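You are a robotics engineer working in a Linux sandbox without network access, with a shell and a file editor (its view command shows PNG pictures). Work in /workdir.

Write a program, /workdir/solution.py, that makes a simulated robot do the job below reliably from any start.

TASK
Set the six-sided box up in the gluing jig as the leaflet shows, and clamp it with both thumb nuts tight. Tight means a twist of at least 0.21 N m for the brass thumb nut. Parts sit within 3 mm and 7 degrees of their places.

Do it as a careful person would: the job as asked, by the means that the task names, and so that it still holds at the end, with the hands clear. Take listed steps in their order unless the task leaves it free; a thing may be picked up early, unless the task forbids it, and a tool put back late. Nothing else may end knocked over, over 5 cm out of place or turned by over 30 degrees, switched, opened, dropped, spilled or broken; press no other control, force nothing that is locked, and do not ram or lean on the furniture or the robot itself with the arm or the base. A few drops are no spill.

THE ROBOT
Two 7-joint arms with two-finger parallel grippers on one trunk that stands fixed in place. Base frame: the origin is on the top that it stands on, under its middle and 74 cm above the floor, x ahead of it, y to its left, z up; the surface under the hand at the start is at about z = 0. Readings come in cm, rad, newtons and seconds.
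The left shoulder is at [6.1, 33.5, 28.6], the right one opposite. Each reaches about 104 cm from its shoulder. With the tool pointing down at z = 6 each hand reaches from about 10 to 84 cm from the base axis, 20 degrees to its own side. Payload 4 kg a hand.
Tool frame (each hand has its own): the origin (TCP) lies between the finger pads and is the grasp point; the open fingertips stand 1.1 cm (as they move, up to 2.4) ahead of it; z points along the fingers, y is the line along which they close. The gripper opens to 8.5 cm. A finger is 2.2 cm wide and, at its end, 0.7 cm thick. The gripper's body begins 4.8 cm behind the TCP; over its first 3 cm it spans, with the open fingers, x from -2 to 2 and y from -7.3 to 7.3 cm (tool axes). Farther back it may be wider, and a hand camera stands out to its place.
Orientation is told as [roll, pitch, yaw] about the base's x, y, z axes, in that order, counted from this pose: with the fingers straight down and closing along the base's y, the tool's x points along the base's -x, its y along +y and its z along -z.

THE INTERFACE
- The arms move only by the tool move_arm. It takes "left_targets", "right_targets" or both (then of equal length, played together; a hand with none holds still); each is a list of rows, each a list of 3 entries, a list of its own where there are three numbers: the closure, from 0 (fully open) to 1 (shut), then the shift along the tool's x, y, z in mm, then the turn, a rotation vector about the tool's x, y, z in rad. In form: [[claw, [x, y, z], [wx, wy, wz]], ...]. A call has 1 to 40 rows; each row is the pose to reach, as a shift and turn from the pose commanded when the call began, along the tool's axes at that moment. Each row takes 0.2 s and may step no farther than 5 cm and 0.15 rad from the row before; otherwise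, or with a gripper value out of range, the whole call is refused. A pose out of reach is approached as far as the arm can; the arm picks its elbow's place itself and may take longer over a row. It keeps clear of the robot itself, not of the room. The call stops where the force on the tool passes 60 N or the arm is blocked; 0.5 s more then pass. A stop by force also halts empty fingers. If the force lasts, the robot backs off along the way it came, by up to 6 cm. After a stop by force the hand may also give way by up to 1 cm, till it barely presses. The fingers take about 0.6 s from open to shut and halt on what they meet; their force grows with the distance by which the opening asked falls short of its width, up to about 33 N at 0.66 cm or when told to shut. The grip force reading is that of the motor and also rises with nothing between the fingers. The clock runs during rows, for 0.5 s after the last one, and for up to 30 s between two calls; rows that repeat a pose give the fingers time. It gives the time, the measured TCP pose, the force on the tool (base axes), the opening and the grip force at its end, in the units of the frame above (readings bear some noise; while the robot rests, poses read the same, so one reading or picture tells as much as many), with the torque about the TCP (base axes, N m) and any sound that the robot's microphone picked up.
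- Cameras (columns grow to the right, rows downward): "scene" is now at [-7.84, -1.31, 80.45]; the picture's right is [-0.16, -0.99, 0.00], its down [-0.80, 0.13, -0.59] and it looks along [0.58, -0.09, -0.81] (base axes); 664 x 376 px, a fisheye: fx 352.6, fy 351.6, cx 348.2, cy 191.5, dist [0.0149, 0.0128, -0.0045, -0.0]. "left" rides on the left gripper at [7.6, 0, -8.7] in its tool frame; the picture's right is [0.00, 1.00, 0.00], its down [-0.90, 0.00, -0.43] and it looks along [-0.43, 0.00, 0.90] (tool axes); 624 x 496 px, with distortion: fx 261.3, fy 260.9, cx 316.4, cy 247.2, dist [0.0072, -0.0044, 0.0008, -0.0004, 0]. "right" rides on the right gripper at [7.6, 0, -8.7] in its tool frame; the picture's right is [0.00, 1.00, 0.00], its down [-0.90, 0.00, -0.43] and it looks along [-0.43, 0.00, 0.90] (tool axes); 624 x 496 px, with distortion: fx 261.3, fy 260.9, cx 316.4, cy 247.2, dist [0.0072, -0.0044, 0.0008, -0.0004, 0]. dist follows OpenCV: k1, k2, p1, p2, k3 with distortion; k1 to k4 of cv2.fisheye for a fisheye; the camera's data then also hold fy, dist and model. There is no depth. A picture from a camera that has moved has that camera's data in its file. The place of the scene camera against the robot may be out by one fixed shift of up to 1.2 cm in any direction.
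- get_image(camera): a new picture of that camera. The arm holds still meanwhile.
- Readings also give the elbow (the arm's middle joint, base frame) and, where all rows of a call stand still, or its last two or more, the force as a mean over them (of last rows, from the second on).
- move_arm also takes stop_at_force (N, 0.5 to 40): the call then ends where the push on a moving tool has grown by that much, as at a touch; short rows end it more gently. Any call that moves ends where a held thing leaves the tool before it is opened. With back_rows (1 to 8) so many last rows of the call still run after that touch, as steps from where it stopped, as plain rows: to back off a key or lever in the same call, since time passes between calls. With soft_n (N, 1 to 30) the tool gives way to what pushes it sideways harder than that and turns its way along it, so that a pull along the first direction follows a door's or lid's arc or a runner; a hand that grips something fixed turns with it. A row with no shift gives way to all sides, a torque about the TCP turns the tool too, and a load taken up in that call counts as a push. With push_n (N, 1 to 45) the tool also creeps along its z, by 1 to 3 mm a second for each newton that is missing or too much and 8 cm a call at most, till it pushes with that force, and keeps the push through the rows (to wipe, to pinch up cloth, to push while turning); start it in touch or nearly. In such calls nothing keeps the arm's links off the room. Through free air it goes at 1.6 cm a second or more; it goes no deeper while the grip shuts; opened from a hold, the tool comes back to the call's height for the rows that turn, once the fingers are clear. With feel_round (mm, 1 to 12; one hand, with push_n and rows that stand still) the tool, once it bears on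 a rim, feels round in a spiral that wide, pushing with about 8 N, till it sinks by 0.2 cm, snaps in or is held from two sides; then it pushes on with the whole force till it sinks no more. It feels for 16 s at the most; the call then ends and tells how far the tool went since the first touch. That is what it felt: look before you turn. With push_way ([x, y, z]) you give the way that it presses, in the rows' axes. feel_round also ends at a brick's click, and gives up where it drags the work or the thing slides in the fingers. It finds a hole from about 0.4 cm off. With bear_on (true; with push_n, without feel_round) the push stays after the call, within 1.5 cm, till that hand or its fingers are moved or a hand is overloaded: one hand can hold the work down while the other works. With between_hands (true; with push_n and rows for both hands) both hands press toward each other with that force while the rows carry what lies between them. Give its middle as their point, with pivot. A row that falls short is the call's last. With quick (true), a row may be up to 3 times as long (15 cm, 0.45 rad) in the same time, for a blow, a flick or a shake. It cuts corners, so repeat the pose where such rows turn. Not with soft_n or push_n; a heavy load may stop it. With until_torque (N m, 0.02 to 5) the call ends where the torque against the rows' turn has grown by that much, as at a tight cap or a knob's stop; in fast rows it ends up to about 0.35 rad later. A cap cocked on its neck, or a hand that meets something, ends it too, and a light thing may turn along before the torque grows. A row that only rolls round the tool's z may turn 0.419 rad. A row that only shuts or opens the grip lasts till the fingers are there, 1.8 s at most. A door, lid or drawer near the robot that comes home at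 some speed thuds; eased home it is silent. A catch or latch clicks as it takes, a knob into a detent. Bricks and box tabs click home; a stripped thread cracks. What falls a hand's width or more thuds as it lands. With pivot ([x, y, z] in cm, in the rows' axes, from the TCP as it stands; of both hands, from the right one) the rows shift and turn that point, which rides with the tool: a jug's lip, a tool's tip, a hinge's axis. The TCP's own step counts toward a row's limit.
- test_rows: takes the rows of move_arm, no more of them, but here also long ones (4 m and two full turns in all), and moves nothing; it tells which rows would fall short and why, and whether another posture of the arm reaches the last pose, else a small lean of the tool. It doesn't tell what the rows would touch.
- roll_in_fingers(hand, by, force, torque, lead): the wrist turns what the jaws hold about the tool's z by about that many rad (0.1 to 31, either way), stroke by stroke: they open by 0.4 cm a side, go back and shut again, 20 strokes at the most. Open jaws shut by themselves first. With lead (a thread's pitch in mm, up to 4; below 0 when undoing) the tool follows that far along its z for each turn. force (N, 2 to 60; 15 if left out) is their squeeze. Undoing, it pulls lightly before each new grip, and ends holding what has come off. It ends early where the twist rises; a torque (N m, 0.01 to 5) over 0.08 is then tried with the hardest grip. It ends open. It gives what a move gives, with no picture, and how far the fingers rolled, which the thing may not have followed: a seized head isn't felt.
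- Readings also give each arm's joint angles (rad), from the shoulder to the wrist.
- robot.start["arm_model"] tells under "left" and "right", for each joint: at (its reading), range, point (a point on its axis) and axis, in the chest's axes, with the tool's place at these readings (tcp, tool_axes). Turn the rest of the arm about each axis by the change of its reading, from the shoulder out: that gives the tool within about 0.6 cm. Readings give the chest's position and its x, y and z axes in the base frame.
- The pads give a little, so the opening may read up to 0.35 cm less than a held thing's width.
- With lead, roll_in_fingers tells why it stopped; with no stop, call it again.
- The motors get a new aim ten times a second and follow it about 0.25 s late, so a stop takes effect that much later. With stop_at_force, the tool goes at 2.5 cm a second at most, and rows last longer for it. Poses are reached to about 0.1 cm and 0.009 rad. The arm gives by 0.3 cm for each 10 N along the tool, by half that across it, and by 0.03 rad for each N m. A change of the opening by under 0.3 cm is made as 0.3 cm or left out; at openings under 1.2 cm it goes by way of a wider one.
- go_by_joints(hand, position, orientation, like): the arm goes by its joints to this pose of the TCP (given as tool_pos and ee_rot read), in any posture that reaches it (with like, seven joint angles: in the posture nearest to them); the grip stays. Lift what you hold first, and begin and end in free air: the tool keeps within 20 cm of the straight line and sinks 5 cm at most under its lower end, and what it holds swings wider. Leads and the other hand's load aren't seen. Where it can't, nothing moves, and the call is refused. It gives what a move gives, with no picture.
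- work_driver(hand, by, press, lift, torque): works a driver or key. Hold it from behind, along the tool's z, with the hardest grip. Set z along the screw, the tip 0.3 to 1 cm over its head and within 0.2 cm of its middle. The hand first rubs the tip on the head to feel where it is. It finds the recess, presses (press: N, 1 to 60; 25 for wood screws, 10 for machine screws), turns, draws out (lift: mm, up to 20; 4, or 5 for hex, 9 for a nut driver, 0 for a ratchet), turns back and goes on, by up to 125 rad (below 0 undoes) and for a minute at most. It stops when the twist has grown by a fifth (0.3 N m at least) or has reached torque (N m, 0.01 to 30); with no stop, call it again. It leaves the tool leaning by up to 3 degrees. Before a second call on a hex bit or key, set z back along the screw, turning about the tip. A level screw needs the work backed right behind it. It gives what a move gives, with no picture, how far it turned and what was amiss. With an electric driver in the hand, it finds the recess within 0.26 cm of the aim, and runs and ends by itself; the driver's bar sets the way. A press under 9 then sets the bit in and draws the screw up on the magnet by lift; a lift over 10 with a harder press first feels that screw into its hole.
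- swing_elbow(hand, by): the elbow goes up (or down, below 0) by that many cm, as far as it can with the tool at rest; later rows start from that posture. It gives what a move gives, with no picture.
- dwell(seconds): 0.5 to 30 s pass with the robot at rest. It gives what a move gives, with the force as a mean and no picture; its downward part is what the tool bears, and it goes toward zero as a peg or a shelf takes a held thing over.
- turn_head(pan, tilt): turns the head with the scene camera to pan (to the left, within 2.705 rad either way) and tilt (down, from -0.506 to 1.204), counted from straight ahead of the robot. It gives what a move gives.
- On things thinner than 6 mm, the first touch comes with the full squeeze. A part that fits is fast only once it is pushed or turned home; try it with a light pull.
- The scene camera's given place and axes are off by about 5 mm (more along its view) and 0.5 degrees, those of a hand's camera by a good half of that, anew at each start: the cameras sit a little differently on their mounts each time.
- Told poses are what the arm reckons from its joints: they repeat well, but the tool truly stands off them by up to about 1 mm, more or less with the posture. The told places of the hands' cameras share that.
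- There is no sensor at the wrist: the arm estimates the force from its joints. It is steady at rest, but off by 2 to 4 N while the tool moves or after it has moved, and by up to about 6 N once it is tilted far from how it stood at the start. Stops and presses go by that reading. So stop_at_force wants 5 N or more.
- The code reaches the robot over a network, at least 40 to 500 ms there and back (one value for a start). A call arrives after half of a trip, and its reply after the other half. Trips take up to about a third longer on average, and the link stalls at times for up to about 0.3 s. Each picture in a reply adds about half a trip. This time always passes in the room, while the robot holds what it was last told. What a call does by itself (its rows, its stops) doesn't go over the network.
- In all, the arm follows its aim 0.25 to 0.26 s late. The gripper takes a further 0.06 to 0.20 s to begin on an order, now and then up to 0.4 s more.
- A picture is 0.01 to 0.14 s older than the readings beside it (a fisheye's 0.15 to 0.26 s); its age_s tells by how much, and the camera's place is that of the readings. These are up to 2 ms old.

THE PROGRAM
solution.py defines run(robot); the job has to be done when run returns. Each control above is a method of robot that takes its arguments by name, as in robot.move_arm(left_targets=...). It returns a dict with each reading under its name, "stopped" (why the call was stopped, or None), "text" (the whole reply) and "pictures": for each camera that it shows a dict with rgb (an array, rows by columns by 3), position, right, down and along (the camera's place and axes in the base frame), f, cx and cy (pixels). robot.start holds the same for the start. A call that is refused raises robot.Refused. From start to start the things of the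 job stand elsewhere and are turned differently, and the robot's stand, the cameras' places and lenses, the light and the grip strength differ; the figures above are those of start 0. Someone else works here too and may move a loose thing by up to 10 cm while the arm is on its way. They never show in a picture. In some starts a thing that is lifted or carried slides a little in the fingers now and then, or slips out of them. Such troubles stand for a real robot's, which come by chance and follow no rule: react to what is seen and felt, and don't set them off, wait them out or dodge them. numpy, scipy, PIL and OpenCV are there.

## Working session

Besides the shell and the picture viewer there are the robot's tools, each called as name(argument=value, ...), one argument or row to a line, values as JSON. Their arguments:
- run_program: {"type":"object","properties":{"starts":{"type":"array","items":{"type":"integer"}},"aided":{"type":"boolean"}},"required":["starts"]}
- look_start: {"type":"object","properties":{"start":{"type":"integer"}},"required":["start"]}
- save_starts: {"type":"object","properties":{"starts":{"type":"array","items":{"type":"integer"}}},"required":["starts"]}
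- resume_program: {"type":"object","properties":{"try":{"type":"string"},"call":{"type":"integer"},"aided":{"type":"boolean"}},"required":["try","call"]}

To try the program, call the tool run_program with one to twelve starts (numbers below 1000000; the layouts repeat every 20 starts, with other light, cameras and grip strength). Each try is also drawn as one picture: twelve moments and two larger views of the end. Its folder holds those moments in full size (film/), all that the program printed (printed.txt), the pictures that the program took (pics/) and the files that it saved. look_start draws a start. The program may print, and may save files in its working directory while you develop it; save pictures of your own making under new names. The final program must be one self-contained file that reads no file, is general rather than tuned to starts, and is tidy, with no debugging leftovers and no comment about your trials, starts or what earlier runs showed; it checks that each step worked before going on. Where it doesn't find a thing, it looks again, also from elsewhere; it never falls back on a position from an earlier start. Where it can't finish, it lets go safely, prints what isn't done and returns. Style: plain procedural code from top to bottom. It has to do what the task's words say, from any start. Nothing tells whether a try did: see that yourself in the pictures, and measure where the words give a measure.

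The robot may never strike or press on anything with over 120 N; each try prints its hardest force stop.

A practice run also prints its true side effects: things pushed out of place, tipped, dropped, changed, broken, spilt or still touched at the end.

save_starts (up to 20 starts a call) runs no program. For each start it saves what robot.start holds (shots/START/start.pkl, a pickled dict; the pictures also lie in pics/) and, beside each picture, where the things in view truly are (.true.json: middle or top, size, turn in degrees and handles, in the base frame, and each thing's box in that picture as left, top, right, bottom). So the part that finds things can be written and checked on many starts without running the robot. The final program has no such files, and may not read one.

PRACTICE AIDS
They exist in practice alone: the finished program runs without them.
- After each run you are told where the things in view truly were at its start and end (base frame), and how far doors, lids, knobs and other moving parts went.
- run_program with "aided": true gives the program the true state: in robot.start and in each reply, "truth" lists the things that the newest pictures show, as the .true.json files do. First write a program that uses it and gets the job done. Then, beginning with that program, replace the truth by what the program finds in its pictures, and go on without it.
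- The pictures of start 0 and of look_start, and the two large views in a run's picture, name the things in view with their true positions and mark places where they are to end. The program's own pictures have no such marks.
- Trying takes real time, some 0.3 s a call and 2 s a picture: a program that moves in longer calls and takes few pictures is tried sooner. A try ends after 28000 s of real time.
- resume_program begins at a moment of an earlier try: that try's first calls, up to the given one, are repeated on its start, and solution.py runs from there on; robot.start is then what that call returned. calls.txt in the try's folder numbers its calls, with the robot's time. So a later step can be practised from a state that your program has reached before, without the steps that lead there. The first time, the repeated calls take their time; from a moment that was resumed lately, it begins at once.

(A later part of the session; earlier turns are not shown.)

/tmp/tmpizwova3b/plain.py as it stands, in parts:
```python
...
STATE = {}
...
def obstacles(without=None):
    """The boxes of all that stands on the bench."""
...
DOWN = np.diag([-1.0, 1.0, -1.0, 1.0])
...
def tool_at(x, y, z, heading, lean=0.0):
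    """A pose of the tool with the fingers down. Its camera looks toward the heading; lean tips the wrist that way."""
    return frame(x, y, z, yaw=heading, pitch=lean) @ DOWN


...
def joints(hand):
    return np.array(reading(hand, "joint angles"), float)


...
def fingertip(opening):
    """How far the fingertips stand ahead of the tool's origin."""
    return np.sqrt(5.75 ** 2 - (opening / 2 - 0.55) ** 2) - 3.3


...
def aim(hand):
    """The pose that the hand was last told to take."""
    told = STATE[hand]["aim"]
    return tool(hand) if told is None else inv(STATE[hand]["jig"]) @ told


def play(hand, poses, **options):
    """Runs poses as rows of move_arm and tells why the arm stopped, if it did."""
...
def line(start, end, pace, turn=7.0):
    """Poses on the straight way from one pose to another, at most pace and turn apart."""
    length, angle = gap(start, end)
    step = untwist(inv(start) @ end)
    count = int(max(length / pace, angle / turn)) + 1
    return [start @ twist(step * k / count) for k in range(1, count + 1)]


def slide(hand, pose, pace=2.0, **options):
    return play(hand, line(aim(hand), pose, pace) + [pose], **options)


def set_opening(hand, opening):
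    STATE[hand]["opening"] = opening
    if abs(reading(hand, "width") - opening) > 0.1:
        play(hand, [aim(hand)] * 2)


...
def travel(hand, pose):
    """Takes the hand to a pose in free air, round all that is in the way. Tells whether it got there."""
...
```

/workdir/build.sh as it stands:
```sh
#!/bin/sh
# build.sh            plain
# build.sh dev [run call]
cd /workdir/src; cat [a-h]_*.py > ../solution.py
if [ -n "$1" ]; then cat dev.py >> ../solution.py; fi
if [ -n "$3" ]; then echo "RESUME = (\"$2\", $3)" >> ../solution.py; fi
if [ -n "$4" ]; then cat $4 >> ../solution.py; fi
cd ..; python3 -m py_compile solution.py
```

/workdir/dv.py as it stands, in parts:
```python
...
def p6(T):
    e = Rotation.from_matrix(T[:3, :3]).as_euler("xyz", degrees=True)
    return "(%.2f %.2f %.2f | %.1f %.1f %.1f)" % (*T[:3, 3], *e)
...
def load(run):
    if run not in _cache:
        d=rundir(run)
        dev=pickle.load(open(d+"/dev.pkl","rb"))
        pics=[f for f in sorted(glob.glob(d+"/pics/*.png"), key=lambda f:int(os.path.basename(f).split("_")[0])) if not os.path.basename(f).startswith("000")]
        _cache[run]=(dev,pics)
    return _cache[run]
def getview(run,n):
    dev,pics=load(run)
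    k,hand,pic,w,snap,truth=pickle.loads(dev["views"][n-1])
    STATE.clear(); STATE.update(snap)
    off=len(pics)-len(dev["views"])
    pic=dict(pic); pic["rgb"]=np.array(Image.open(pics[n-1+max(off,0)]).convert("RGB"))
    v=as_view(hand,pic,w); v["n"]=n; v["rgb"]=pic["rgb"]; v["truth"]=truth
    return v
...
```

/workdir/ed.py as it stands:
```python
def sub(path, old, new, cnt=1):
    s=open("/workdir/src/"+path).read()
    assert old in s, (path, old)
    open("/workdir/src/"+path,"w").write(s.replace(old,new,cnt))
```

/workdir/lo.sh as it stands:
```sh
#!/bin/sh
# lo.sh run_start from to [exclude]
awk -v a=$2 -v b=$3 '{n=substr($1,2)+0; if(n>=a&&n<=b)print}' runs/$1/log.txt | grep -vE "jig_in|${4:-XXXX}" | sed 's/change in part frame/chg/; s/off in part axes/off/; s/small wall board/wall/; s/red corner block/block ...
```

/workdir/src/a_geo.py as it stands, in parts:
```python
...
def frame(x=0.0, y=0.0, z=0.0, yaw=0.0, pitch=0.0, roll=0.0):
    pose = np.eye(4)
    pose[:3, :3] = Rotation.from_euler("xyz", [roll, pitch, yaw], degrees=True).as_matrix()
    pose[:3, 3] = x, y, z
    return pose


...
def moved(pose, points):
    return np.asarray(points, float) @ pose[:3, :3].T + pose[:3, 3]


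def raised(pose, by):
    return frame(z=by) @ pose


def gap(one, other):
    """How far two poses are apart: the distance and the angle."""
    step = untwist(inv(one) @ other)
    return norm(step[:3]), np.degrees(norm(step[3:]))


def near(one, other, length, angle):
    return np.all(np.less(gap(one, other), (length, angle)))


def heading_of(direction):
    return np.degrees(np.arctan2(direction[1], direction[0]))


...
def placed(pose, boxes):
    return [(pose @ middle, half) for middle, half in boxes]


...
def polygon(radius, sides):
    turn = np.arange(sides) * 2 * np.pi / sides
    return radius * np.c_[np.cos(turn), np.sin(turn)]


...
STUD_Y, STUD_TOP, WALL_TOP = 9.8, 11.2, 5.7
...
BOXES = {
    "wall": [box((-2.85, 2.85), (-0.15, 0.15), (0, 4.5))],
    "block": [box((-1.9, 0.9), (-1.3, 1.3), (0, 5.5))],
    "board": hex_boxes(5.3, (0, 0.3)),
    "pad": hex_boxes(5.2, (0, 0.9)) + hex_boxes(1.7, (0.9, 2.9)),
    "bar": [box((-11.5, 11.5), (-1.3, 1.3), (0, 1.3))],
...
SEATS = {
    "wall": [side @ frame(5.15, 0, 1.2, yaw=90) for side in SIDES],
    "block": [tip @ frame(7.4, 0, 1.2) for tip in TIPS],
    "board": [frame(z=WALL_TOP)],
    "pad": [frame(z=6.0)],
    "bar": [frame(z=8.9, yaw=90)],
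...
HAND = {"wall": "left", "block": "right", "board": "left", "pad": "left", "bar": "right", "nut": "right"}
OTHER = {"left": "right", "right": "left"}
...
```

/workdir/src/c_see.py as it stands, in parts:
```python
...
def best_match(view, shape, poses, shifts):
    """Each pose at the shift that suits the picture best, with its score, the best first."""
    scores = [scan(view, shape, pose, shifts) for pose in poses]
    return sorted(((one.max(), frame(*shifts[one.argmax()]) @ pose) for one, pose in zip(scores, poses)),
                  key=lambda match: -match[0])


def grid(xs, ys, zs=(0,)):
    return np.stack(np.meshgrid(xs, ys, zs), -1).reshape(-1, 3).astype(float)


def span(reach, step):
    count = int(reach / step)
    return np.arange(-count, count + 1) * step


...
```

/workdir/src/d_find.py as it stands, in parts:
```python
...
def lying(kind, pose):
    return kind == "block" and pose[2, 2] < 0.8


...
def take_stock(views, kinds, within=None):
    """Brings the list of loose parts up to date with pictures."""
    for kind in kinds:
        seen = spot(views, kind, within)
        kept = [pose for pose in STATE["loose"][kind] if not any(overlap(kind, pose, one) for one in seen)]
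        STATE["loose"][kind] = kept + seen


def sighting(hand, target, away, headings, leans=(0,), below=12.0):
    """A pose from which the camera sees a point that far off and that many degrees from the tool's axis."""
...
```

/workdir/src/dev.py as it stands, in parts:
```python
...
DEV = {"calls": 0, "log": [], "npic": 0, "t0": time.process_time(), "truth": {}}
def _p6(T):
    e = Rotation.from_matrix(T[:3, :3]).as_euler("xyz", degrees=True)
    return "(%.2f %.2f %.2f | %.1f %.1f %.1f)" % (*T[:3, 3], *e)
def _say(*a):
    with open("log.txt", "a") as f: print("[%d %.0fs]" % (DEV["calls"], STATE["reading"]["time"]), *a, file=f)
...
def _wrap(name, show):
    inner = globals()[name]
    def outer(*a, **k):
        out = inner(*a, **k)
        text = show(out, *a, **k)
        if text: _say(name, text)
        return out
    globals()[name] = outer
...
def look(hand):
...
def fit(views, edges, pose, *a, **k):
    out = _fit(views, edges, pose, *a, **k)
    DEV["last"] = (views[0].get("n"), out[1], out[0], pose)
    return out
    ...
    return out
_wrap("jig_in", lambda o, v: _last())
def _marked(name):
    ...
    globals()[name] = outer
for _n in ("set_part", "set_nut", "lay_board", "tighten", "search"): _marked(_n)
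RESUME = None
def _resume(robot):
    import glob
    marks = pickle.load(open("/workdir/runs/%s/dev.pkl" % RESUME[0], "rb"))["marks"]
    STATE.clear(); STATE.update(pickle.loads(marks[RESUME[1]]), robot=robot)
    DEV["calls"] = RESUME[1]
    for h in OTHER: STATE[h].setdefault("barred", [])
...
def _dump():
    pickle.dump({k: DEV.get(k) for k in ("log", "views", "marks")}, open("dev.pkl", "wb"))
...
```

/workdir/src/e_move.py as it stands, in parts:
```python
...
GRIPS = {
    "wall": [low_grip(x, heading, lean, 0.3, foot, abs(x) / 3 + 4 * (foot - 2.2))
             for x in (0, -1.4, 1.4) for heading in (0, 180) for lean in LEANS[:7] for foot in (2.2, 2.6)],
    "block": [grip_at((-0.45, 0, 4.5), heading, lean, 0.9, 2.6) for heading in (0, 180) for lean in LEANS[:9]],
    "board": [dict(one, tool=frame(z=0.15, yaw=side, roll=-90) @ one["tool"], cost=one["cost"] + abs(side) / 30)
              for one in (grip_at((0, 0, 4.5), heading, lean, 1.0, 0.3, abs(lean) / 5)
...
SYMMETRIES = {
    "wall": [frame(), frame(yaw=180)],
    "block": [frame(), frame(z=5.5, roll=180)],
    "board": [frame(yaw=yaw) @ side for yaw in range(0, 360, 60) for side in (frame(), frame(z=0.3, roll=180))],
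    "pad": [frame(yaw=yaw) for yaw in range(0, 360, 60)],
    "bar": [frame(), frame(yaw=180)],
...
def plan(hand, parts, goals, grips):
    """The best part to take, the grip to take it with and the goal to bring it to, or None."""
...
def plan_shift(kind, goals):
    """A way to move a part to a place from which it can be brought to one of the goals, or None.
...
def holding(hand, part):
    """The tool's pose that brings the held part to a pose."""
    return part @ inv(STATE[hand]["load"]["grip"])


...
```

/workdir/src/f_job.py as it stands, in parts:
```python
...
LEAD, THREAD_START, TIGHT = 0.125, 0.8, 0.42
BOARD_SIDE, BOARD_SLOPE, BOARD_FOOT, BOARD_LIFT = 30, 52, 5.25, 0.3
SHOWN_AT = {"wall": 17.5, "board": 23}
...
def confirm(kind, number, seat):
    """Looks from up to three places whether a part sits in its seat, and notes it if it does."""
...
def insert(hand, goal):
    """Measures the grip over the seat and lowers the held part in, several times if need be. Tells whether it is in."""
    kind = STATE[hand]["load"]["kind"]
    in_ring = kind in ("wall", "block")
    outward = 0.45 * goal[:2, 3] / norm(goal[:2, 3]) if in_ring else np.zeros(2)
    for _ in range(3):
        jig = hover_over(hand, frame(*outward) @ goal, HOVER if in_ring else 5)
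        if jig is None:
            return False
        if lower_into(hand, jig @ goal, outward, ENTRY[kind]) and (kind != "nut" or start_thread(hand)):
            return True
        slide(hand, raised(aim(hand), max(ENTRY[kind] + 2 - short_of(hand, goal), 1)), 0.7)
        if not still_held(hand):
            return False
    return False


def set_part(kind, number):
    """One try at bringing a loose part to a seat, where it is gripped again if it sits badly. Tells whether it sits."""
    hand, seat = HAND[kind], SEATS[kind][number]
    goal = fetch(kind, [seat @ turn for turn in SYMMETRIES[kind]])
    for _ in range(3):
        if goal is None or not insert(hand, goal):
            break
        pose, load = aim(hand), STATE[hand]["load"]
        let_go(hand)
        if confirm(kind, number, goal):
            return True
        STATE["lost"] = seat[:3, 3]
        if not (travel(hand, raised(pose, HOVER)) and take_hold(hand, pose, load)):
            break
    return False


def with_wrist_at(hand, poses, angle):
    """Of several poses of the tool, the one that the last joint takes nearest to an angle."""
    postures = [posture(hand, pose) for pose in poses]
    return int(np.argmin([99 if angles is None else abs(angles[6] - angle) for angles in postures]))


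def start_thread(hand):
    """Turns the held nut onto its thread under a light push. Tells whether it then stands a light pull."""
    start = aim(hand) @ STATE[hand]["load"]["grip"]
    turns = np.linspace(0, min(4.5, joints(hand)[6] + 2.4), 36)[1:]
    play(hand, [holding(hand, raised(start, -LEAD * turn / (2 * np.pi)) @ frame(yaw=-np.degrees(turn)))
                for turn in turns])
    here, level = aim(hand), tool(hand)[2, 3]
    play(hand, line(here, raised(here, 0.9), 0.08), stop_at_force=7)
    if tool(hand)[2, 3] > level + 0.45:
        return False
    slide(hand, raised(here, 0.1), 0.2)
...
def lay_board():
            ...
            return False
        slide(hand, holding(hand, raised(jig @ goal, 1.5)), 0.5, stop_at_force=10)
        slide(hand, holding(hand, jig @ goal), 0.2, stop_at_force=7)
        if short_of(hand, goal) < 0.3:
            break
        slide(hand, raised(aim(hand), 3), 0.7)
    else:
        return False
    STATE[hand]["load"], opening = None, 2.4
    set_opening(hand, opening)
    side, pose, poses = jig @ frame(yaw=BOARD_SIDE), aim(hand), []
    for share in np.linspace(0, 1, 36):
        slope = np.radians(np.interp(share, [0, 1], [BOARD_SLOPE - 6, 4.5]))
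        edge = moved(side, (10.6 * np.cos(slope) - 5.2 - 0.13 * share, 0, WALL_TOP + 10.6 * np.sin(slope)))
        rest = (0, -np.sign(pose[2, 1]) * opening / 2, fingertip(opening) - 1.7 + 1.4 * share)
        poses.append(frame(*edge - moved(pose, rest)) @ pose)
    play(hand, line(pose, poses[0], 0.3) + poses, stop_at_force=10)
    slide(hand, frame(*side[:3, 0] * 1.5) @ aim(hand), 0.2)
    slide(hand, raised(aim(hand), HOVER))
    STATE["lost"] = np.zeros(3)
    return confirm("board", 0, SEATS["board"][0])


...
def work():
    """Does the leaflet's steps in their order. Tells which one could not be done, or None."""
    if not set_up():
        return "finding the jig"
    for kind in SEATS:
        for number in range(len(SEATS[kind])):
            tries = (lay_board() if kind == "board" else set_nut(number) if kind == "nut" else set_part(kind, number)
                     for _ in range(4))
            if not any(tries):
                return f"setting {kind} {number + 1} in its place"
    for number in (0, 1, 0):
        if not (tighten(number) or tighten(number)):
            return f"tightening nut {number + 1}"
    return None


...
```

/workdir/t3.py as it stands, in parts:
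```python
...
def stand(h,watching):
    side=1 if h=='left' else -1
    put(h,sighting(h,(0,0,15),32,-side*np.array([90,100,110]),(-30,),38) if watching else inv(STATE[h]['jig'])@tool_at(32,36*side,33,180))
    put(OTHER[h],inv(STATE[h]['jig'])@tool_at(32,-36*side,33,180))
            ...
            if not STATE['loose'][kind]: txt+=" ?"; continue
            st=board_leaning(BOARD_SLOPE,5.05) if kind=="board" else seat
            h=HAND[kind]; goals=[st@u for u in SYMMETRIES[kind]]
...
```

```bash
cd /workdir && for r in 019 020 021 022; do ./lo.sh ${r}_start41 0 999 "MARK|look_again|pick|TRUE|measure" | cut -c1-170; done
```

```text
[389] BOARD 5.25 0.3 0 0.25 [-0.09 -0.03  5.92] 0 30.0 [5.7, 6.0]
[389] BOARD 5.25 0.3 0.25 0.15 [0.21 0.18 6.32] 8 29.0 [5.1, 7.5]
[383] mv left (1.43 0.63 15.99 | 141.7 -0.2 -60.0) [-0.9, 0.1, 2.2] [0.02, -0.11, -0.07] 0.32 row 7 touch; the commanded pose now lies on the 
[390] mv left (1.60 0.87 15.84 | 142.1 -0.3 -59.6) [-0.5, 1.6, 2.1] [0.08, -0.35, -0.15] 0.27 row 9 touch; the commanded pose now lies on the 
[397] mv left (1.71 0.94 15.75 | 142.1 -0.6 -60.0) [-1.7, 1.9, 1.6] [-0.11, -0.41, 0.08] 0.27 row 9 touch; the commanded pose now lies on the 
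[383] mv left (1.71 0.53 15.56 | 141.5 0 -60.1) [-1.3, 0, 1.9] [-0.04, -0.06, -0.04] 0.27 row 8 touch; the commanded pose now lies on the 
[396] BOARD 5.25 0.3 0.1 -0.4 [0.21 0.08 6.32] 8 31.0 [5.1, 7.5]
```

```bash
cd /workdir && cat > e.py <<'E'
from ed import sub
s=open("src/f_job.py").read()
a=s.index("    for _ in range(3):\n        jig = None if goal is None"); b=s.index('    STATE[hand]["load"], opening = None, 2.4')
s=s[:a]+'''    for _ in range(3):
        jig = None if goal is None else hover_over(hand, goal, 5)
        if jig is None:
            return False
        side = jig @ frame(yaw=BOARD_SIDE)
        wedged = holding(hand, jig @ goal)
        inside = frame(*side[:3, 0] * 0.6) @ wedged
        if not (slide(hand, raised(inside, 1.5), 0.5, stop_at_force=10) or slide(hand, inside, 0.2, stop_at_force=7)):
            slide(hand, wedged, 0.08, stop_at_force=7)
            break
        slide(hand, raised(aim(hand), 3), 0.7)
    else:
        return False
'''+s[b:]
s=s.replace("side, pose, poses = jig @ frame(yaw=BOARD_SIDE), aim(hand), []","pose, poses = aim(hand), []")
s=s.replace('''    STATE["lost"] = np.zeros(3)
    return confirm("board", 0, SEATS["board"][0])
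''','''    return True


def find_board(hand):
    """The pose of the board on the box, where it may lie askew on the blocks, or None."""
    views = []
    set_opening(hand, 8.5)
    for heading in (300, 180, 60, 240):
        pose = sighting(hand, (0, 0, 6), 23, heading + np.array([0, 20, -20]), (-10, 5), 25)
        if len(views) < 2 and travel(hand, pose):
            views.append(look(hand))
    guesses = [frame(yaw=way) @ frame(off, 0, z, pitch=-tilt) @ frame(yaw=turn - way) for way in range(0, 360, 30)
               for off, z, tilt in ((0.25, 6.1, 7), (0.9, 6.3, 17), (0.9, 6.7, 0)) for turn in (0, -10, 10, -20, 20)]
    shifts = grid(span(0.6, 0.15), span(0.6, 0.15))
    guesses = SEATS["board"] + [pose for view in views for _, pose in best_match(view, "board", guesses, shifts)[:4]]
    pose, support, _ = max((fit(views, "board", guess, (0.3, 0.3, 0.3, 4, 4, 5), obstacles()) for guess in guesses),
                           key=lambda one: one[1])
    return pose if support > 0.6 else None


def nudge_board(hand, board):
    """Presses two fingertips on the board's raised side and rubs it to the middle, where it drops between the blocks."""
    way = heading_of(board[:2, 3] / 6 - board[:2, 2])
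    point = board[:3, 3] + moved(frame(yaw=way), (2.8, 0, 0))
    height = board[2, 3] + 0.3 + 2.8 * norm(board[:2, 2])
    poses = [tool_at(*point[:2], height + fingertip(2.5), way + turn) for turn in (0, 180)]
    pose = poses[with_wrist_at(hand, poses, joints(hand)[6])]
    set_opening(hand, 2.5)
    if not travel(hand, raised(pose, 2)):
        return
    slide(hand, raised(pose, WALL_TOP - height), 0.15, stop_at_force=6)
    start = aim(hand)
    home = inv(frame(*board[:2, 3], yaw=(heading_of(board[:, 0]) + 30) % 60 - 30)) @ start
    round_it = [frame(*offset) @ home for offset in 0.22 * moved(frame(yaw=way + 180), np.c_[polygon(1, 16), [0] * 16])]
    play(hand, [start] * 3 + line(start, round_it[0], 0.1, 1) + round_it + [home] * 2, push_n=7)
    STATE[hand]["aim"] = None
    slide(hand, raised(aim(hand), 4))


def set_board():
    """One try at bringing the board to its seat on the walls. Tells whether it lies flat there."""
    hand, seat = HAND["board"], SEATS["board"][0]
    if not lay_board():
        return False
    for _ in range(6):
        board = find_board(hand)
        if board is None:
            break
        if near(board, seat, 0.3, 3):
            STATE["seated"]["board"][0] = seat
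            return True
        nudge_board(hand, board)
    return False
''')
s=s.replace('tries = (lay_board() if','tries = (set_board() if').replace("30, 52, 5.25, 0.3","30, 52, 5.4, 0.3")
open("src/f_job.py","w").write(s)
s=open("src/dev.py").read().replace('"lay_board"','"set_board"')
s=s.replace('''_wrap("jig_in"''','''def _trueboard():
    t = [t for t in DEV["truth"] or [] if t["name"].startswith("six")]
    return "TRUE %s %s %s" % (moved(inv(STATE["left"]["jig"]), t[0]["centre"]), t[0]["tilt"], t[0]["yaw"]) if t else ""
_wrap("find_board", lambda o, h: "%s %s" % (_p6(o) if o is not None else None, _trueboard()))
_wrap("nudge_board", lambda o, h, b: "%s" % (DEV["log"][-2][5:7],))
_wrap("jig_in"''')
open("src/dev.py","w").write(s)
E
python3 e.py; cat > eb.py <<'E'
_q = open("/workdir/queue.txt").read().split("\n"); open("/workdir/queue.txt", "w").write("\n".join(_q[1:]))
_w = _q[0].split()
RESUME = (_w[0], int(_w[1]))
if len(_w) > 2:
    BOARD_FOOT, BOARD_LIFT, _DX, _DY = map(float, _w[2:])
    _hover = hover_over
    def hover_over(hand, goal, height):
        out = _hover(hand, goal, height)
        return out @ frame(*moved(frame(yaw=BOARD_SIDE), (_DX, _DY, 0)))
else:
    def lay_board(): return True
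def run(robot):
    _resume(robot); STATE["reading"] = robot.start
    STATE["seated"]["board"] = {}
    for h in OTHER: STATE[h]["aim"] = None
    try: _say("RESULT", _q[0], set_board())
    finally: _dump()
E
cat > x.py <<'E'
from dv import *
for run,ns in (("runs/016_start40",(68,)),("runs/016_start41",(72,74)),("runs/016_start41",(72,73)),("runs/016_start50",(71,)),("runs/016_start42",(70,)),("runs/016_start43",(73,)),("runs/016_start46",(70,)),("runs/016_start49",(69,))):
    vs=[getview(run,n) for n in ns]; it=iter(vs)
    S.set_opening=lambda *a:None; S.sighting=lambda *a:1; S.look=lambda h:next(it); c=iter([1]*len(ns)+[0]*4); S.travel=lambda *a:next(c)
    STATE["seated"]["board"]={}
    b=S.find_board("left"); t=[t for t in vs[0]["truth"] if t["name"].startswith("six")][0]
    print(run,ns,p6(b) if b is not None else None, b is not None and np.round(gap(b,SEATS["board"][0]),2),moved(inv(STATE["left"]["jig"]),t["centre"]),t["tilt"],t["yaw"])
for s in (40,50): print(sorted(load("runs/016_start%d"%s)[0]["marks"]))
E
python3 x.py;  printf "016_start40 345\n016_start50 351\n016_start41 365 5.4 0.3 0.25 0.15\n016_start41 365 5.4 0.3 -0.2 -0.15\n016_start41 365 5.4 0.3 0.1 -0.4\n" > queue.txt; ./build.sh dev 016_start41 365 ../eb.py
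```

```text
runs/016_start40 (68,) (0.78 0.04 6.41 | 4.3 -15.8 -14.1) [ 1.05 21.19] [0.79 0.05 6.5 ] 17 17.0
runs/016_start41 (72, 74) (0.24 0.09 6.17 | 0.2 -7.9 0.8) [0.54 7.92] [0.21 0.08 6.32] 8 31.0
runs/016_start41 (72, 73) (0.27 0.08 6.20 | -0.5 -7.5 0.9) [0.57 7.59] [0.21 0.08 6.32] 8 31.0
runs/016_start50 (71,) (0.89 -0.14 6.18 | -7.9 -15.3 10.1) [ 1.02 19.42] [ 1.01 -0.17  6.28] 18 40.0
runs/016_start42 (70,) (0.25 0.07 5.93 | -0.0 -2.6 -0.2) [0.34 2.63] [ 0.25 -0.04  6.18] 7 30.0
runs/016_start43 (73,) (0.07 0.05 5.78 | -0.9 -0.8 -0.2) [0.12 1.2 ] [0.   0.01 5.89] 0 30.0
runs/016_start46 (70,) (-0.05 -0.04 5.88 | -0.9 -0.7 -0.1) [0.19 1.13] [ 0.02 -0.04  5.85] 180 30.0
runs/016_start49 (69,) (0.01 0.02 5.80 | -0.7 -0.7 0.1) [0.1  1.02] [-0.06 -0.02  5.86] 180 30.0
[47, 81, 108, 140, 167, 191, 216, 236, 253, 270, 287, 305, 322, 345, 409, 481, 553]
[47, 72, 97, 122, 147, 171, 196, 216, 235, 253, 273, 291, 328, 351, 413, 484, 504, 599]
```

resume_program(
  try="016_start40",
  call=345,
  aided=true,
)

```text
start 40: the program ran to its end; ended at 947 s after 24 calls; force stops 0; side effects: none; picture: runs/023_start40/film.png
truly, at the start (base frame, cm): small wall board middle [31.0, 13.5, 2.9], turned -90.0 degrees; small wall board middle [34.6, 13.5, 2.9], turned -90.0 degrees; small wall board middle [38.2, 13.5, 2.9], turned -90.0 degrees; small wall board middle [41.8, 13.5, 2.9], turned -90.0 degrees; small wall board middle [45.4, 13.5, 2.9], turned -90.0 degrees; small wall board middle [49.0, 13.5, 2.9], turned -90.0 degrees; red corner block middle [19.4, -4.8, 2.8], turned -33.0 degrees; red corner block middle [37.0, -46.7, 2.8], turned 114.0 degrees; red corner block middle [29.1, -27.5, 2.8], turned 129.0 degrees;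 red corner block middle [25.4, -1.6, 2.8], turned -174.0 degrees; red corner block middle [25.5, -44.2, 2.8], turned 141.0 degrees; red corner block middle [23.4, -19.6, 2.8], turned -117.0 degrees; six-sided bottom board middle [33.0, 27.5, 5.9], turned 180.0 degrees; pressing pad middle [49.7, 29.4, 1.5], turned 166.0 degrees; green clamp bar middle [56.5, -42.5, 0.7], turned -54.0 degrees; brass thumb nut middle [40.6, -30.7, 0.9], turned 72.0 degrees
truly, at the end (base frame, cm): small wall board middle [41.4, -3.4, 3.5], turned -60.0 degrees; small wall board middle [32.5, -3.5, 3.5], turned -120.0 degrees; small wall board middle [32.6, -8.6, 3.5], turned 119.0 degrees; small wall board middle [37.0, -11.1, 3.5], turned 0.0 degrees; small wall board middle [41.4, -8.6, 3.5], turned -120.0 degrees; red corner block middle [43.9, -6.0, 4.0], turned 0.0 degrees; red corner block middle [30.1, -6.0, 4.0], turned -177.0 degrees; red corner block middle [33.5, 0.0, 4.0], turned 124.0 degrees; red corner block middle [40.4, 0.0, 4.0], turned 61.0 degrees; red corner block middle [33.5, -12.0, 4.0], turned -118.0 degrees; red corner block middle [40.4, -12.0, 4.0], turned -57.0 degrees; six-sided bottom board middle [37.0, -6.0, 5.9], turned 28.0 degrees; pressing pad middle [49.7, 29.4, 1.5], turned 166.0 degrees; green clamp bar middle [56.5, -42.5, 0.7], turned -54.0 degrees; brass thumb nut middle [40.6, -30.7, 0.9], turned 72.0 degrees; brass thumb nut middle [39.7, -22.7, 0.9], turned -175.0 degrees
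```

resume_program(
  try="016_start50",
  call=351,
  aided=true,
)

```text
start 50: the program ran to its end; ended at 1091 s after 59 calls; force stops 0; side effects: none; picture: runs/024_start50/film.png
truly, at the start (base frame, cm): small wall board middle [31.0, 18.5, 2.9], turned -90.0 degrees; small wall board middle [34.6, 18.5, 2.9], turned -90.0 degrees; small wall board middle [38.2, 18.5, 2.9], turned -90.0 degrees; small wall board middle [41.8, 18.5, 2.9], turned -90.0 degrees; small wall board middle [45.4, 18.5, 2.9], turned -90.0 degrees; small wall board middle [49.0, 18.5, 2.9], turned -90.0 degrees; red corner block middle [15.7, -36.0, 2.8], turned 45.0 degrees; red corner block middle [52.7, -30.9, 2.8], turned 146.0 degrees; red corner block middle [27.6, -38.0, 2.8], turned -64.0 degrees; red corner block middle [23.5, -21.9, 2.8], turned -63.0 degrees; red corner block middle [29.2, -15.1, 2.8], turned 88.0 degrees; red corner block middle [29.4, -28.8, 2.8], turned -115.0 degrees; six-sided bottom board middle [33.0, 32.5, 5.9], turned 180.0 degrees; pressing pad middle [57.5, 32.2, 1.5], turned -106.0 degrees; green clamp bar middle [43.3, -25.8, 0.7], turned 112.0 degrees; brass thumb nut middle [17.9, -25.1, 0.9], turned 125.0 degrees
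truly, at the end (base frame, cm): small wall board middle [37.0, -6.1, 3.5], turned 0.0 degrees; small wall board middle [41.4, -3.6, 3.5], turned -120.0 degrees; small wall board middle [41.4, 1.5, 3.5], turned -60.0 degrees; small wall board middle [32.4, -3.5, 3.6], turned 120.0 degrees; small wall board middle [32.5, 1.6, 3.5], turned -120.0 degrees; red corner block middle [40.5, -7.0, 4.0], turned -62.0 degrees; red corner block middle [40.5, 5.0, 4.0], turned 62.0 degrees; red corner block middle [30.1, -1.0, 4.0], turned 180.0 degrees; red corner block middle [33.5, -7.0, 4.0], turned -118.0 degrees; red corner block middle [43.9, -1.0, 4.0], turned 0.0 degrees; red corner block middle [33.5, 5.0, 4.0], turned 118.0 degrees; six-sided bottom board middle [37.2, -1.0, 6.1], turned 30.0 degrees; pressing pad middle [57.5, 32.2, 1.5], turned -106.0 degrees; green clamp bar middle [43.3, -25.8, 0.7], turned 112.0 degrees; brass thumb nut middle [17.9, -25.1, 0.9], turned 125.0 degrees; brass thumb nut middle [34.8, -43.7, 0.9], turned -102.0 degrees
```

resume_program(
  try="016_start41",
  call=365,
  aided=true,
)

```text
start 41: the program ran to its end; ended at 873 s after 28 calls; force stops 0; side effects: none; picture: runs/025_start41/film.png
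truly, at the start (base frame, cm): small wall board middle [26.0, 13.5, 2.9], turned -90.0 degrees; small wall board middle [29.6, 13.5, 2.9], turned -90.0 degrees; small wall board middle [33.2, 13.5, 2.9], turned -90.0 degrees; small wall board middle [36.8, 13.5, 2.9], turned -90.0 degrees; small wall board middle [40.4, 13.5, 2.9], turned -90.0 degrees; small wall board middle [44.0, 13.5, 2.9], turned -90.0 degrees; red corner block middle [35.8, -36.5, 2.8], turned 158.0 degrees; red corner block middle [26.3, -24.1, 2.8], turned 76.0 degrees; red corner block middle [34.9, -51.5, 2.8], turned -111.0 degrees; red corner block middle [38.6, -24.4, 2.8], turned 29.0 degrees; red corner block middle [32.0, -29.7, 2.8], turned -24.0 degrees; red corner block middle [24.5, -37.5, 2.8], turned -3.0 degrees; six-sided bottom board middle [28.0, 27.5, 5.9], turned 180.0 degrees; pressing pad middle [42.4, 29.0, 1.5], turned 177.0 degrees; green clamp bar middle [48.5, -45.2, 0.7], turned 85.0 degrees; brass thumb nut middle [36.6, -42.2, 0.9], turned -96.0 degrees
truly, at the end (base frame, cm): small wall board middle [32.0, -11.2, 3.5], turned 0.0 degrees; small wall board middle [27.5, -8.6, 3.5], turned -60.0 degrees; small wall board middle [36.5, -3.4, 3.5], turned -60.0 degrees; small wall board middle [36.5, -8.6, 3.5], turned -120.0 degrees; small wall board middle [27.5, -3.5, 3.5], turned -120.0 degrees; red corner block middle [35.5, 0.0, 4.0], turned 60.0 degrees; red corner block middle [28.5, -12.0, 4.0], turned -120.0 degrees; red corner block middle [38.9, -6.0, 4.0], turned 0.0 degrees; red corner block middle [28.5, 0.0, 4.0], turned 120.0 degrees; red corner block middle [25.1, -6.0, 4.0], turned -180.0 degrees; red corner block middle [35.5, -12.0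, 4.0], turned -60.0 degrees; six-sided bottom board middle [32.0, -6.0, 5.9], turned 30.0 degrees; pressing pad middle [42.4, 29.0, 1.5], turned 177.0 degrees; green clamp bar middle [48.5, -45.2, 0.7], turned 85.0 degrees; brass thumb nut middle [36.6, -42.2, 0.9], turned -96.0 degrees; brass thumb nut middle [13.7, -18.4, 0.9], turned -43.0 degrees
```

```bash
cd /workdir && for r in runs/02[345]*; do echo $r; ./lo.sh $(basename $r) 0 999 "MARK|look_again|pick|TRUE held|measure" | cut -c1-170; done
```

```text
runs/023_start40
[349] find_board (0.77 0.05 6.45 | 4.1 -16.0 -14.3) TRUE [0.79 0.05 6.5 ] 17 17.0
[352] mv left (3.62 0.09 9.38 | 179.8 0.2 1.0) [0.4, -1.0, 0.6] [0.04, 0.08, 0.01] 2.47 row 22 touch; the commanded pose now lies on th 
[354] nudge_board ('(2.78 0.67 9.35 | 179.6 -0.2 15.5)', [1.2, -0.3, 7.7])
[359] find_board (0.51 -0.08 6.49 | -0.1 -6.9 -11.2) TRUE [ 0.59 -0.05  6.6 ] 7 19.0
[362] mv left (3.25 -0.62 9.39 | -180.0 0.1 -10.9) [-1.0, -1.0, 2.4] [0.3, -0.11, 0.08] 2.51 row 17 touch; the commanded pose now lies on th 
[364] nudge_board ('(2.84 -0.01 8.63 | -179.9 0.1 0.2)', [0.7, -0.9, 0.5])
[369] find_board (-0.04 -0.01 5.78 | 0.6 -0.5 -1.5) TRUE [0.09 0.05 5.9 ] 0 28.0
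[369] RESULT 016_start40 345 True
runs/024_start50
[355] find_board (0.32 -0.01 6.24 | 0.7 -8.9 1.1) TRUE [0.41 0.03 6.28] 9 31.0
[358] mv left (3.07 0.12 8.93 | -180.0 0.2 3.6) [-0.1, 1.7, 1.8] [-0.25, -0.11, 0.04] 2.52 row 20 touch; the commanded pose now lies on th 
[360] nudge_board ('(2.88 0.05 8.86 | 179.9 -0.3 2.8)', [0, 1.1, 7.7])
[365] find_board (0.10 -0.05 6.11 | -0.1 -4.4 0.1) TRUE [0.31 0.03 6.08] 4 30.0
[368] mv left (2.82 -0.35 8.93 | -179.9 0.1 -6.8) [0.4, 3.2, 1.5] [-0.49, -0.06, 0.02] 2.45 row 18 touch; the commanded pose now lies on th 
[370] nudge_board ('(2.84 -0.42 8.87 | -180.0 -0.3 -6.8)', [-0.1, 1.7, 6.7])
[375] find_board (0.11 -0.05 6.09 | 0.2 -4.9 0) TRUE [0.31 0.03 6.08] 4 30.0
[378] mv left (2.87 -0.19 8.92 | -180.0 0 -2.4) [-1.8, 1.8, 0.5] [-0.29, -0.23, -0.05] 2.52 row 17 touch; the commanded pose now lies on th 
[380] nudge_board ('(2.90 -0.25 8.86 | 179.8 -0.4 -2.6)', [-0.9, 2.3, 7.9])
[385] find_board (0.12 -0.03 6.07 | 0.6 -5.1 0.2) TRUE [0.31 0.03 6.08] 4 30.0
[388] mv left (2.91 0.07 8.91 | -180.0 0.1 2.8) [-0.9, 1.4, 1.6] [-0.14, -0.17, 0.02] 2.48 row 18 touch; the commanded pose now lies on th 
[390] nudge_board ('(2.86 0.02 8.85 | 179.8 -0.4 2.4)', [-2.6, 3.6, 7.1])
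[395] find_board (0.08 -0.06 6.09 | 0 -4.4 0) TRUE [0.31 0.03 6.08] 4 30.0
[398] mv left (2.84 -0.40 8.90 | 179.9 0 -6.8) [-0.3, 1.8, 1.5] [-0.22, -0.03, 0.06] 2.48 row 18 touch; the commanded pose now lies on th 
[400] nudge_board ('(2.81 -0.42 8.83 | 179.8 -0.4 -6.8)', [-0.7, 2.2, 10.2])
[405] find_board (0.12 -0.07 6.07 | 0.3 -5.1 0.2) TRUE [0.31 0.03 6.08] 4 30.0
[408] mv left (2.87 -0.20 8.91 | -180.0 0 -2.5) [0.6, 1.9, 1.2] [-0.16, 0.12, 0.02] 2.48 row 18 touch; the commanded pose now lies on th 
[410] nudge_board ('(2.83 -0.20 8.85 | 179.8 -0.3 -2.8)', [-2.4, 1.1, 8.0])
[410] RESULT 016_start50 351 False
runs/025_start41
[393] find_board (-0.06 0.04 5.76 | 0.2 -0.5 0.1) TRUE [ 0.01 -0.03  5.92] 0 30.0
[393] RESULT 016_start41 365 5.4 0.3 0.25 0.15 True
```

```bash
cd /workdir && cat > e.py <<'E'
from ed import sub
sub("f_job.py","def nudge_board(hand, board):","def nudge_board(hand, board, force):")
sub("f_job.py","(2.8, 0, 0))","(3.4, 0, 0))")
sub("f_job.py","0.3 + 2.8 * norm","0.3 + 3.4 * norm")
sub("f_job.py","push_n=7)","push_n=force)")
sub("f_job.py",'''    for _ in range(6):
        board = find_board(hand)''','''    for force in (7, 10, 16, 24, 32, 32):
        board = find_board(hand)''')
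sub("f_job.py","nudge_board(hand, board)\n","nudge_board(hand, board, force)\n")
sub("dev.py",'lambda o, h, b: "%s" % (DEV["log"][-2]','lambda o, h, *b: "%s" % (DEV["log"][-2]')
E
python3 e.py; head -3 runs/024_start50/calls.txt; tail -2 runs/024_start50/calls.txt; printf "016_start50 351\n016_start41 365 5.4 0.3 -0.2 -0.15\n016_start41 365 5.4 0.3 0.1 -0.4\n" > queue.txt; ./build.sh dev 016_start41 365 ../eb.py
```

```text
1 7.4 s go_by_joints
2 15.5 s go_by_joints
3 19.8 s move_arm
409 1089.8 s move_arm
410 1091.2 s move_arm
```

resume_program(
  try="016_start50",
  call=351,
  aided=true,
)

```text
start 50: the program ran to its end; ended at 1047 s after 44 calls; force stops 0; side effects: none; picture: runs/026_start50/film.png
truly, at the start (base frame, cm): small wall board middle [31.0, 18.5, 2.9], turned -90.0 degrees; small wall board middle [34.6, 18.5, 2.9], turned -90.0 degrees; small wall board middle [38.2, 18.5, 2.9], turned -90.0 degrees; small wall board middle [41.8, 18.5, 2.9], turned -90.0 degrees; small wall board middle [45.4, 18.5, 2.9], turned -90.0 degrees; small wall board middle [49.0, 18.5, 2.9], turned -90.0 degrees; red corner block middle [15.7, -36.0, 2.8], turned 45.0 degrees; red corner block middle [52.7, -30.9, 2.8], turned 146.0 degrees; red corner block middle [27.6, -38.0, 2.8], turned -64.0 degrees; red corner block middle [23.5, -21.9, 2.8], turned -63.0 degrees; red corner block middle [29.2, -15.1, 2.8], turned 88.0 degrees; red corner block middle [29.4, -28.8, 2.8], turned -115.0 degrees; six-sided bottom board middle [33.0, 32.5, 5.9], turned 180.0 degrees; pressing pad middle [57.5, 32.2, 1.5], turned -106.0 degrees; green clamp bar middle [43.3, -25.8, 0.7], turned 112.0 degrees; brass thumb nut middle [17.9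, -25.1, 0.9], turned 125.0 degrees
truly, at the end (base frame, cm): small wall board middle [37.0, -6.1, 3.5], turned 0.0 degrees; small wall board middle [41.4, -3.6, 3.5], turned -120.0 degrees; small wall board middle [41.5, 1.5, 3.5], turned -60.0 degrees; small wall board middle [32.4, -3.5, 3.7], turned 120.0 degrees; small wall board middle [32.4, 1.6, 3.5], turned -120.0 degrees; red corner block middle [40.5, -7.0, 4.0], turned -62.0 degrees; red corner block middle [40.5, 5.0, 4.0], turned 62.0 degrees; red corner block middle [30.1, -1.0, 4.0], turned 180.0 degrees; red corner block middle [33.5, -7.0, 4.0], turned -118.0 degrees; red corner block middle [43.9, -1.0, 4.0], turned 0.0 degrees; red corner block middle [33.5, 5.0, 4.0], turned 118.0 degrees; six-sided bottom board middle [37.1, -1.0, 5.9], turned 30.0 degrees; pressing pad middle [57.5, 32.2, 1.5], turned -106.0 degrees; green clamp bar middle [43.3, -25.8, 0.7], turned 112.0 degrees; brass thumb nut middle [17.9, -25.1, 0.9], turned 125.0 degrees; brass thumb nut middle [34.8, -43.7, 0.9], turned -102.0 degrees
```

resume_program(
  try="016_start41",
  call=365,
  aided=true,
)

```text
start 41: the program ran to its end; ended at 916 s after 38 calls; force stops 0; side effects: none; picture: runs/027_start41/film.png
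truly, at the start (base frame, cm): small wall board middle [26.0, 13.5, 2.9], turned -90.0 degrees; small wall board middle [29.6, 13.5, 2.9], turned -90.0 degrees; small wall board middle [33.2, 13.5, 2.9], turned -90.0 degrees; small wall board middle [36.8, 13.5, 2.9], turned -90.0 degrees; small wall board middle [40.4, 13.5, 2.9], turned -90.0 degrees; small wall board middle [44.0, 13.5, 2.9], turned -90.0 degrees; red corner block middle [35.8, -36.5, 2.8], turned 158.0 degrees; red corner block middle [26.3, -24.1, 2.8], turned 76.0 degrees; red corner block middle [34.9, -51.5, 2.8], turned -111.0 degrees; red corner block middle [38.6, -24.4, 2.8], turned 29.0 degrees; red corner block middle [32.0, -29.7, 2.8], turned -24.0 degrees; red corner block middle [24.5, -37.5, 2.8], turned -3.0 degrees; six-sided bottom board middle [28.0, 27.5, 5.9], turned 180.0 degrees; pressing pad middle [42.4, 29.0, 1.5], turned 177.0 degrees; green clamp bar middle [48.5, -45.2, 0.7], turned 85.0 degrees; brass thumb nut middle [36.6, -42.2, 0.9], turned -96.0 degrees
truly, at the end (base frame, cm): small wall board middle [32.0, -11.1, 3.5], turned 0.0 degrees; small wall board middle [27.6, -8.6, 3.5], turned -60.0 degrees; small wall board middle [36.4, -3.4, 3.5], turned -60.0 degrees; small wall board middle [36.4, -8.6, 3.5], turned -120.0 degrees; small wall board middle [27.6, -3.4, 3.5], turned -120.0 degrees; red corner block middle [35.5, 0.0, 4.0], turned 60.0 degrees; red corner block middle [28.5, -12.0, 4.0], turned -121.0 degrees; red corner block middle [38.9, -6.0, 4.0], turned 0.0 degrees; red corner block middle [28.5, 0.0, 4.0], turned 120.0 degrees; red corner block middle [25.1, -6.0, 4.0], turned 180.0 degrees; red corner block middle [35.4, -12.0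, 4.0], turned -60.0 degrees; six-sided bottom board middle [32.0, -6.0, 5.9], turned 29.0 degrees; pressing pad middle [42.4, 29.0, 1.5], turned 177.0 degrees; green clamp bar middle [48.5, -45.2, 0.7], turned 85.0 degrees; brass thumb nut middle [36.6, -42.2, 0.9], turned -96.0 degrees; brass thumb nut middle [13.7, -18.4, 0.9], turned -43.0 degrees
```

resume_program(
  try="016_start41",
  call=365,
  aided=true,
)

```text
start 41: the program ran to its end; ended at 992 s after 58 calls; force stops 0; side effects: none; picture: runs/028_start41/film.png
truly, at the start (base frame, cm): small wall board middle [26.0, 13.5, 2.9], turned -90.0 degrees; small wall board middle [29.6, 13.5, 2.9], turned -90.0 degrees; small wall board middle [33.2, 13.5, 2.9], turned -90.0 degrees; small wall board middle [36.8, 13.5, 2.9], turned -90.0 degrees; small wall board middle [40.4, 13.5, 2.9], turned -90.0 degrees; small wall board middle [44.0, 13.5, 2.9], turned -90.0 degrees; red corner block middle [35.8, -36.5, 2.8], turned 158.0 degrees; red corner block middle [26.3, -24.1, 2.8], turned 76.0 degrees; red corner block middle [34.9, -51.5, 2.8], turned -111.0 degrees; red corner block middle [38.6, -24.4, 2.8], turned 29.0 degrees; red corner block middle [32.0, -29.7, 2.8], turned -24.0 degrees; red corner block middle [24.5, -37.5, 2.8], turned -3.0 degrees; six-sided bottom board middle [28.0, 27.5, 5.9], turned 180.0 degrees; pressing pad middle [42.4, 29.0, 1.5], turned 177.0 degrees; green clamp bar middle [48.5, -45.2, 0.7], turned 85.0 degrees; brass thumb nut middle [36.6, -42.2, 0.9], turned -96.0 degrees
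truly, at the end (base frame, cm): small wall board middle [32.0, -11.1, 3.5], turned 0.0 degrees; small wall board middle [27.4, -8.6, 3.6], turned -60.0 degrees; small wall board middle [36.5, -3.5, 3.5], turned -60.0 degrees; small wall board middle [36.5, -8.6, 3.5], turned -120.0 degrees; small wall board middle [27.4, -3.4, 3.5], turned -120.0 degrees; red corner block middle [35.5, 0.0, 4.0], turned 62.0 degrees; red corner block middle [28.5, -12.0, 4.0], turned -118.0 degrees; red corner block middle [38.9, -6.0, 4.0], turned 0.0 degrees; red corner block middle [28.5, 0.0, 4.0], turned 118.0 degrees; red corner block middle [25.1, -6.0, 4.0], turned -180.0 degrees; red corner block middle [35.5, -12.0, 4.0], turned -62.0 degrees; six-sided bottom board middle [32.1, -6.0, 5.9], turned 30.0 degrees; pressing pad middle [42.4, 29.0, 1.5], turned 177.0 degrees; green clamp bar middle [48.5, -45.2, 0.7], turned 85.0 degrees; brass thumb nut middle [36.6, -42.2, 0.9], turned -96.0 degrees; brass thumb nut middle [13.7, -18.4, 0.9], turned -43.0 degrees
```

```bash
cd /workdir && for r in runs/02[678]*; do echo $r; ./lo.sh $(basename $r) 0 999 "MARK|look_again|pick|TRUE held|measure" | cut -c1-130; done
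```

```text
runs/026_start50
[355] find_board (0.31 0.01 6.23 | 0.4 -8.6 1.0) TRUE [0.41 0.03 6.28] 9 31.0
[358] mv left (3.67 0.17 8.98 | -180.0 0 3.0) [-0.7, 2.9, 0.1] [-0.48, -0.28, -0.09] 2.52 row 20 touch; the commanded pose now lie
[360] nudge_board ('(3.45 0.06 8.90 | 179.8 -0.2 2.2)', [-1.0, 1.4, 7.9])
[365] find_board (0.10 -0.03 6.10 | -0.1 -4.5 0) TRUE [0.31 0.03 6.08] 4 30.0
[368] mv left (3.50 -0.32 8.99 | -180.0 0.2 -4.8) [-1.1, 5.1, 0.4] [-0.58, -0.24, 0.08] 2.48 row 17 touch; the commanded pose now 
[370] nudge_board ('(3.45 -0.36 8.89 | 179.9 -0.3 -4.8)', [-1.7, 5.2, 10.5])
[375] find_board (0.08 -0.07 6.10 | -0.4 -4.6 0.2) TRUE [0.31 0.03 6.08] 4 30.0
[378] mv left (3.40 -0.75 8.95 | 179.9 0.1 -11.2) [-1.6, 1.3, 0.5] [-0.22, -0.33, 0.01] 2.56 row 18 touch; the commanded pose now 
[380] nudge_board ('(3.40 -0.76 8.35 | 179.9 -0.1 -11.4)', [-4.0, 5.3, 15.8])
[385] find_board (0.17 -0.06 5.96 | -1.2 -1.1 -0.1) TRUE [0.21 0.03 5.88] 0 30.0
[390] mv left (2.81 -1.93 10.85 | 179.9 0 -33.9) [-1.5, 1.1, -0.5] [-0.14, -0.39, 0.04] 2.48 row 4 the held thing left the tool; t
[390] nudge_board ('(3.00 -2.12 8.30 | 179.7 -0.4 -33.8)', [-4.0, 4.2, 25.6])
[395] find_board (0.13 -0.07 5.80 | 1.0 -0.7 0.1) TRUE [0.21 0.03 5.88] 0 30.0
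[395] RESULT 016_start50 351 True
runs/027_start41
[393] find_board (0.13 0.05 6.13 | 2.1 -3.9 0.4) TRUE [0.11 0.08 6.22] 4 30.0
[396] mv left (3.16 1.65 8.38 | -179.9 0.1 27.5) [-0.6, 0.5, 1.6] [-0.14, -0.19, -0.09] 2.48 row 21 touch; the commanded pose now 
[398] nudge_board ('(3.11 1.51 8.37 | 179.9 0 27.2)', [-1.5, 1.4, 7.8])
[403] find_board (-0.09 0.02 5.77 | 0.2 -0.6 -0.6) TRUE [ 0.01 -0.03  5.92] 0 29.0
[403] RESULT 016_start41 365 5.4 0.3 -0.2 -0.15 True
runs/028_start41
[393] find_board (0.23 0.06 6.27 | 0.1 -6.6 0.9) TRUE [0.21 0.08 6.32] 8 31.0
[396] mv left (3.60 0.33 8.99 | -180.0 0.2 4.8) [-1.2, 0.6, 2.0] [-0.24, -0.26, -0.17] 2.48 row 19 touch; the commanded pose now l
[398] nudge_board ('(3.41 0.20 8.91 | 179.8 -0.1 4.1)', [-0.7, 0.8, 7.6])
[403] find_board (0.12 0.00 6.08 | 0.3 -4.3 0.2) TRUE [ 0.21 -0.02  6.12] 4 30.0
[406] mv left (3.48 0.16 8.97 | 179.9 0.1 3.2) [-0.5, 1.0, 1.6] [-0.13, -0.17, -0.08] 2.48 row 18 touch; the commanded pose now li
[408] nudge_board ('(3.45 0.06 8.90 | 179.7 -0.2 2.9)', [-2.0, 2.4, 9.3])
[413] find_board (0.14 -0.00 6.07 | 0.1 -4.4 0.1) TRUE [ 0.21 -0.02  6.12] 4 30.0
[416] mv left (3.50 0.03 8.97 | 179.8 -0.1 0.7) [-0.6, 1.0, 1.4] [-0.43, -0.05, -0.09] 2.48 row 18 touch; the commanded pose now l
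[418] nudge_board ('(3.46 -0.16 8.32 | 179.7 -0.2 0.4)', [-3.5, 3.3, 17.8])
[423] find_board (0.13 -0.01 5.81 | 0.2 -0.2 -0.1) TRUE [ 0.11 -0.02  5.92] 0 30.0
[423] RESULT 016_start41 365 5.4 0.3 0.1 -0.4 True
```

```bash
cd /workdir && sed -i 's/30, 52, 5.4, 0.3/30, 52, 5.35, 0.3/; s/for force in (7, 10, 16, 24, 32, 32)/for force in (7, 14, 20, 26, 26)/' src/f_job.py && sed -i 's/board_leaning(BOARD_SLOPE,5.05)/frame(yaw=30)@frame(-5.35,0,6,pitch=-52)@frame(5.3,yaw=90)/' t3.py && ./build.sh dev && timeout 500 python3 t3.py 0 10 15 && cat > x.py <<'E'
from dv import *
import time
for run,ns in (("runs/016_start45",(67,68)),("runs/016_start48",(58,59)),("runs/016_start51",(54,55))):
    vs=[getview(run,n) for n in ns]
    for h in OTHER: STATE[h]["barred"]=[]
    take_stock(vs,["block"],(STATE["lost"],18))
    keep=STATE["loose"]["block"]
    for alone in (1,0):
        STATE["loose"]["block"]=[p for p in keep if lying("block",p)]
        extra=[b for p in keep if not lying("block",p) for b in placed(p,BOXES["block"])]
        if not alone: STATE["fixed"]=STATE["fixed"]+extra
        import t3; t3.stand("left",False)
        n=len(STATE["seated"]["block"]); t=time.time()
        goals=[SEATS["block"][n]@u for u in SYMMETRIES["block"]]
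        m=plan("right",STATE["loose"]["block"],goals,GRIPS["block"]) or plan_shift("block",goals)
        print(run,"%.1fs"%(time.time()-t),m and (m["hand"],round(m["cost"],1),p6(m["part"]@m["grip"]["tool"]@DOWN),p6(m["goal"]),p6(m["goal"]@m["grip"]["tool"]@DOWN)))
E
python3 x.py
```

```text
0 (37,-6)  wall: 1.3 4.9 1.4 1.3 4.9 1.4 block: 0.9 3.4 3.4 0.9 3.3 4.7 board: 0.1 pad: 0.0 bar: 2.1 nut: 0.1 ? t=22
10 (37,-1)  wall: 1.3 4.9 1.4 1.3 4.9 1.4 block: 0.9 4.0 3.4 2.0 3.5 Sr2.5(16,-36,45) board: 0.1 pad: 0.0 bar: 2.1 nut: Sr1.5(18,-25,125) ? t=27
15 (32,4)  wall: 1.3 4.8 1.4 1.3 4.9 1.4 block: 0.9 3.4 3.4 0.9 3.3 3.4 board: 0.1 pad: 0.0 bar: 2.0 nut: Sr2.0(6,-23,177) ? t=21
runs/016_start45 4.2s ('left', np.float64(3.8), '(-0.42 -17.67 2.84 | 1.5 -46.1 30.0)', '(12.00 -44.00 0.00 | 0.0 0.0 90.0)', '(10.51 -44.50 3.08 | 0.0 50.0 180.0)')
runs/016_start45 4.5s ('left', np.float64(3.8), '(-0.42 -17.67 2.84 | 1.5 -46.1 30.0)', '(12.00 -44.00 0.00 | 0.0 0.0 90.0)', '(10.51 -44.50 3.08 | 0.0 50.0 180.0)')
runs/016_start48 0.6s ('right', np.float64(3.8), '(6.98 -41.45 2.74 | 0.1 -40.3 -73.8)', '(12.00 -40.00 5.50 | 180.0 0.0 180.0)', '(12.50 -38.51 4.28 | 0.0 50.0 90.0)')
runs/016_start48 0.6s ('right', np.float64(3.8), '(6.98 -41.45 2.74 | 0.1 -40.3 -73.8)', '(12.00 -40.00 5.50 | 180.0 0.0 180.0)', '(12.50 -38.51 4.28 | 0.0 50.0 90.0)')
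runs/016_start51 3.7s ('right', np.float64(2.9), '(-19.65 -4.55 2.60 | 2.1 48.5 -58.7)', '(12.00 -44.00 5.50 | -180.0 0.0 -150.0)', '(11.75 -42.57 4.52 | -0.0 -42.0 -60.0)')
runs/016_start51 3.8s ('right', np.float64(2.9), '(-19.65 -4.55 2.60 | 2.1 48.5 -58.7)', '(12.00 -44.00 5.50 | -180.0 0.0 -150.0)', '(11.75 -42.57 4.52 | -0.0 -42.0 -60.0)')
```

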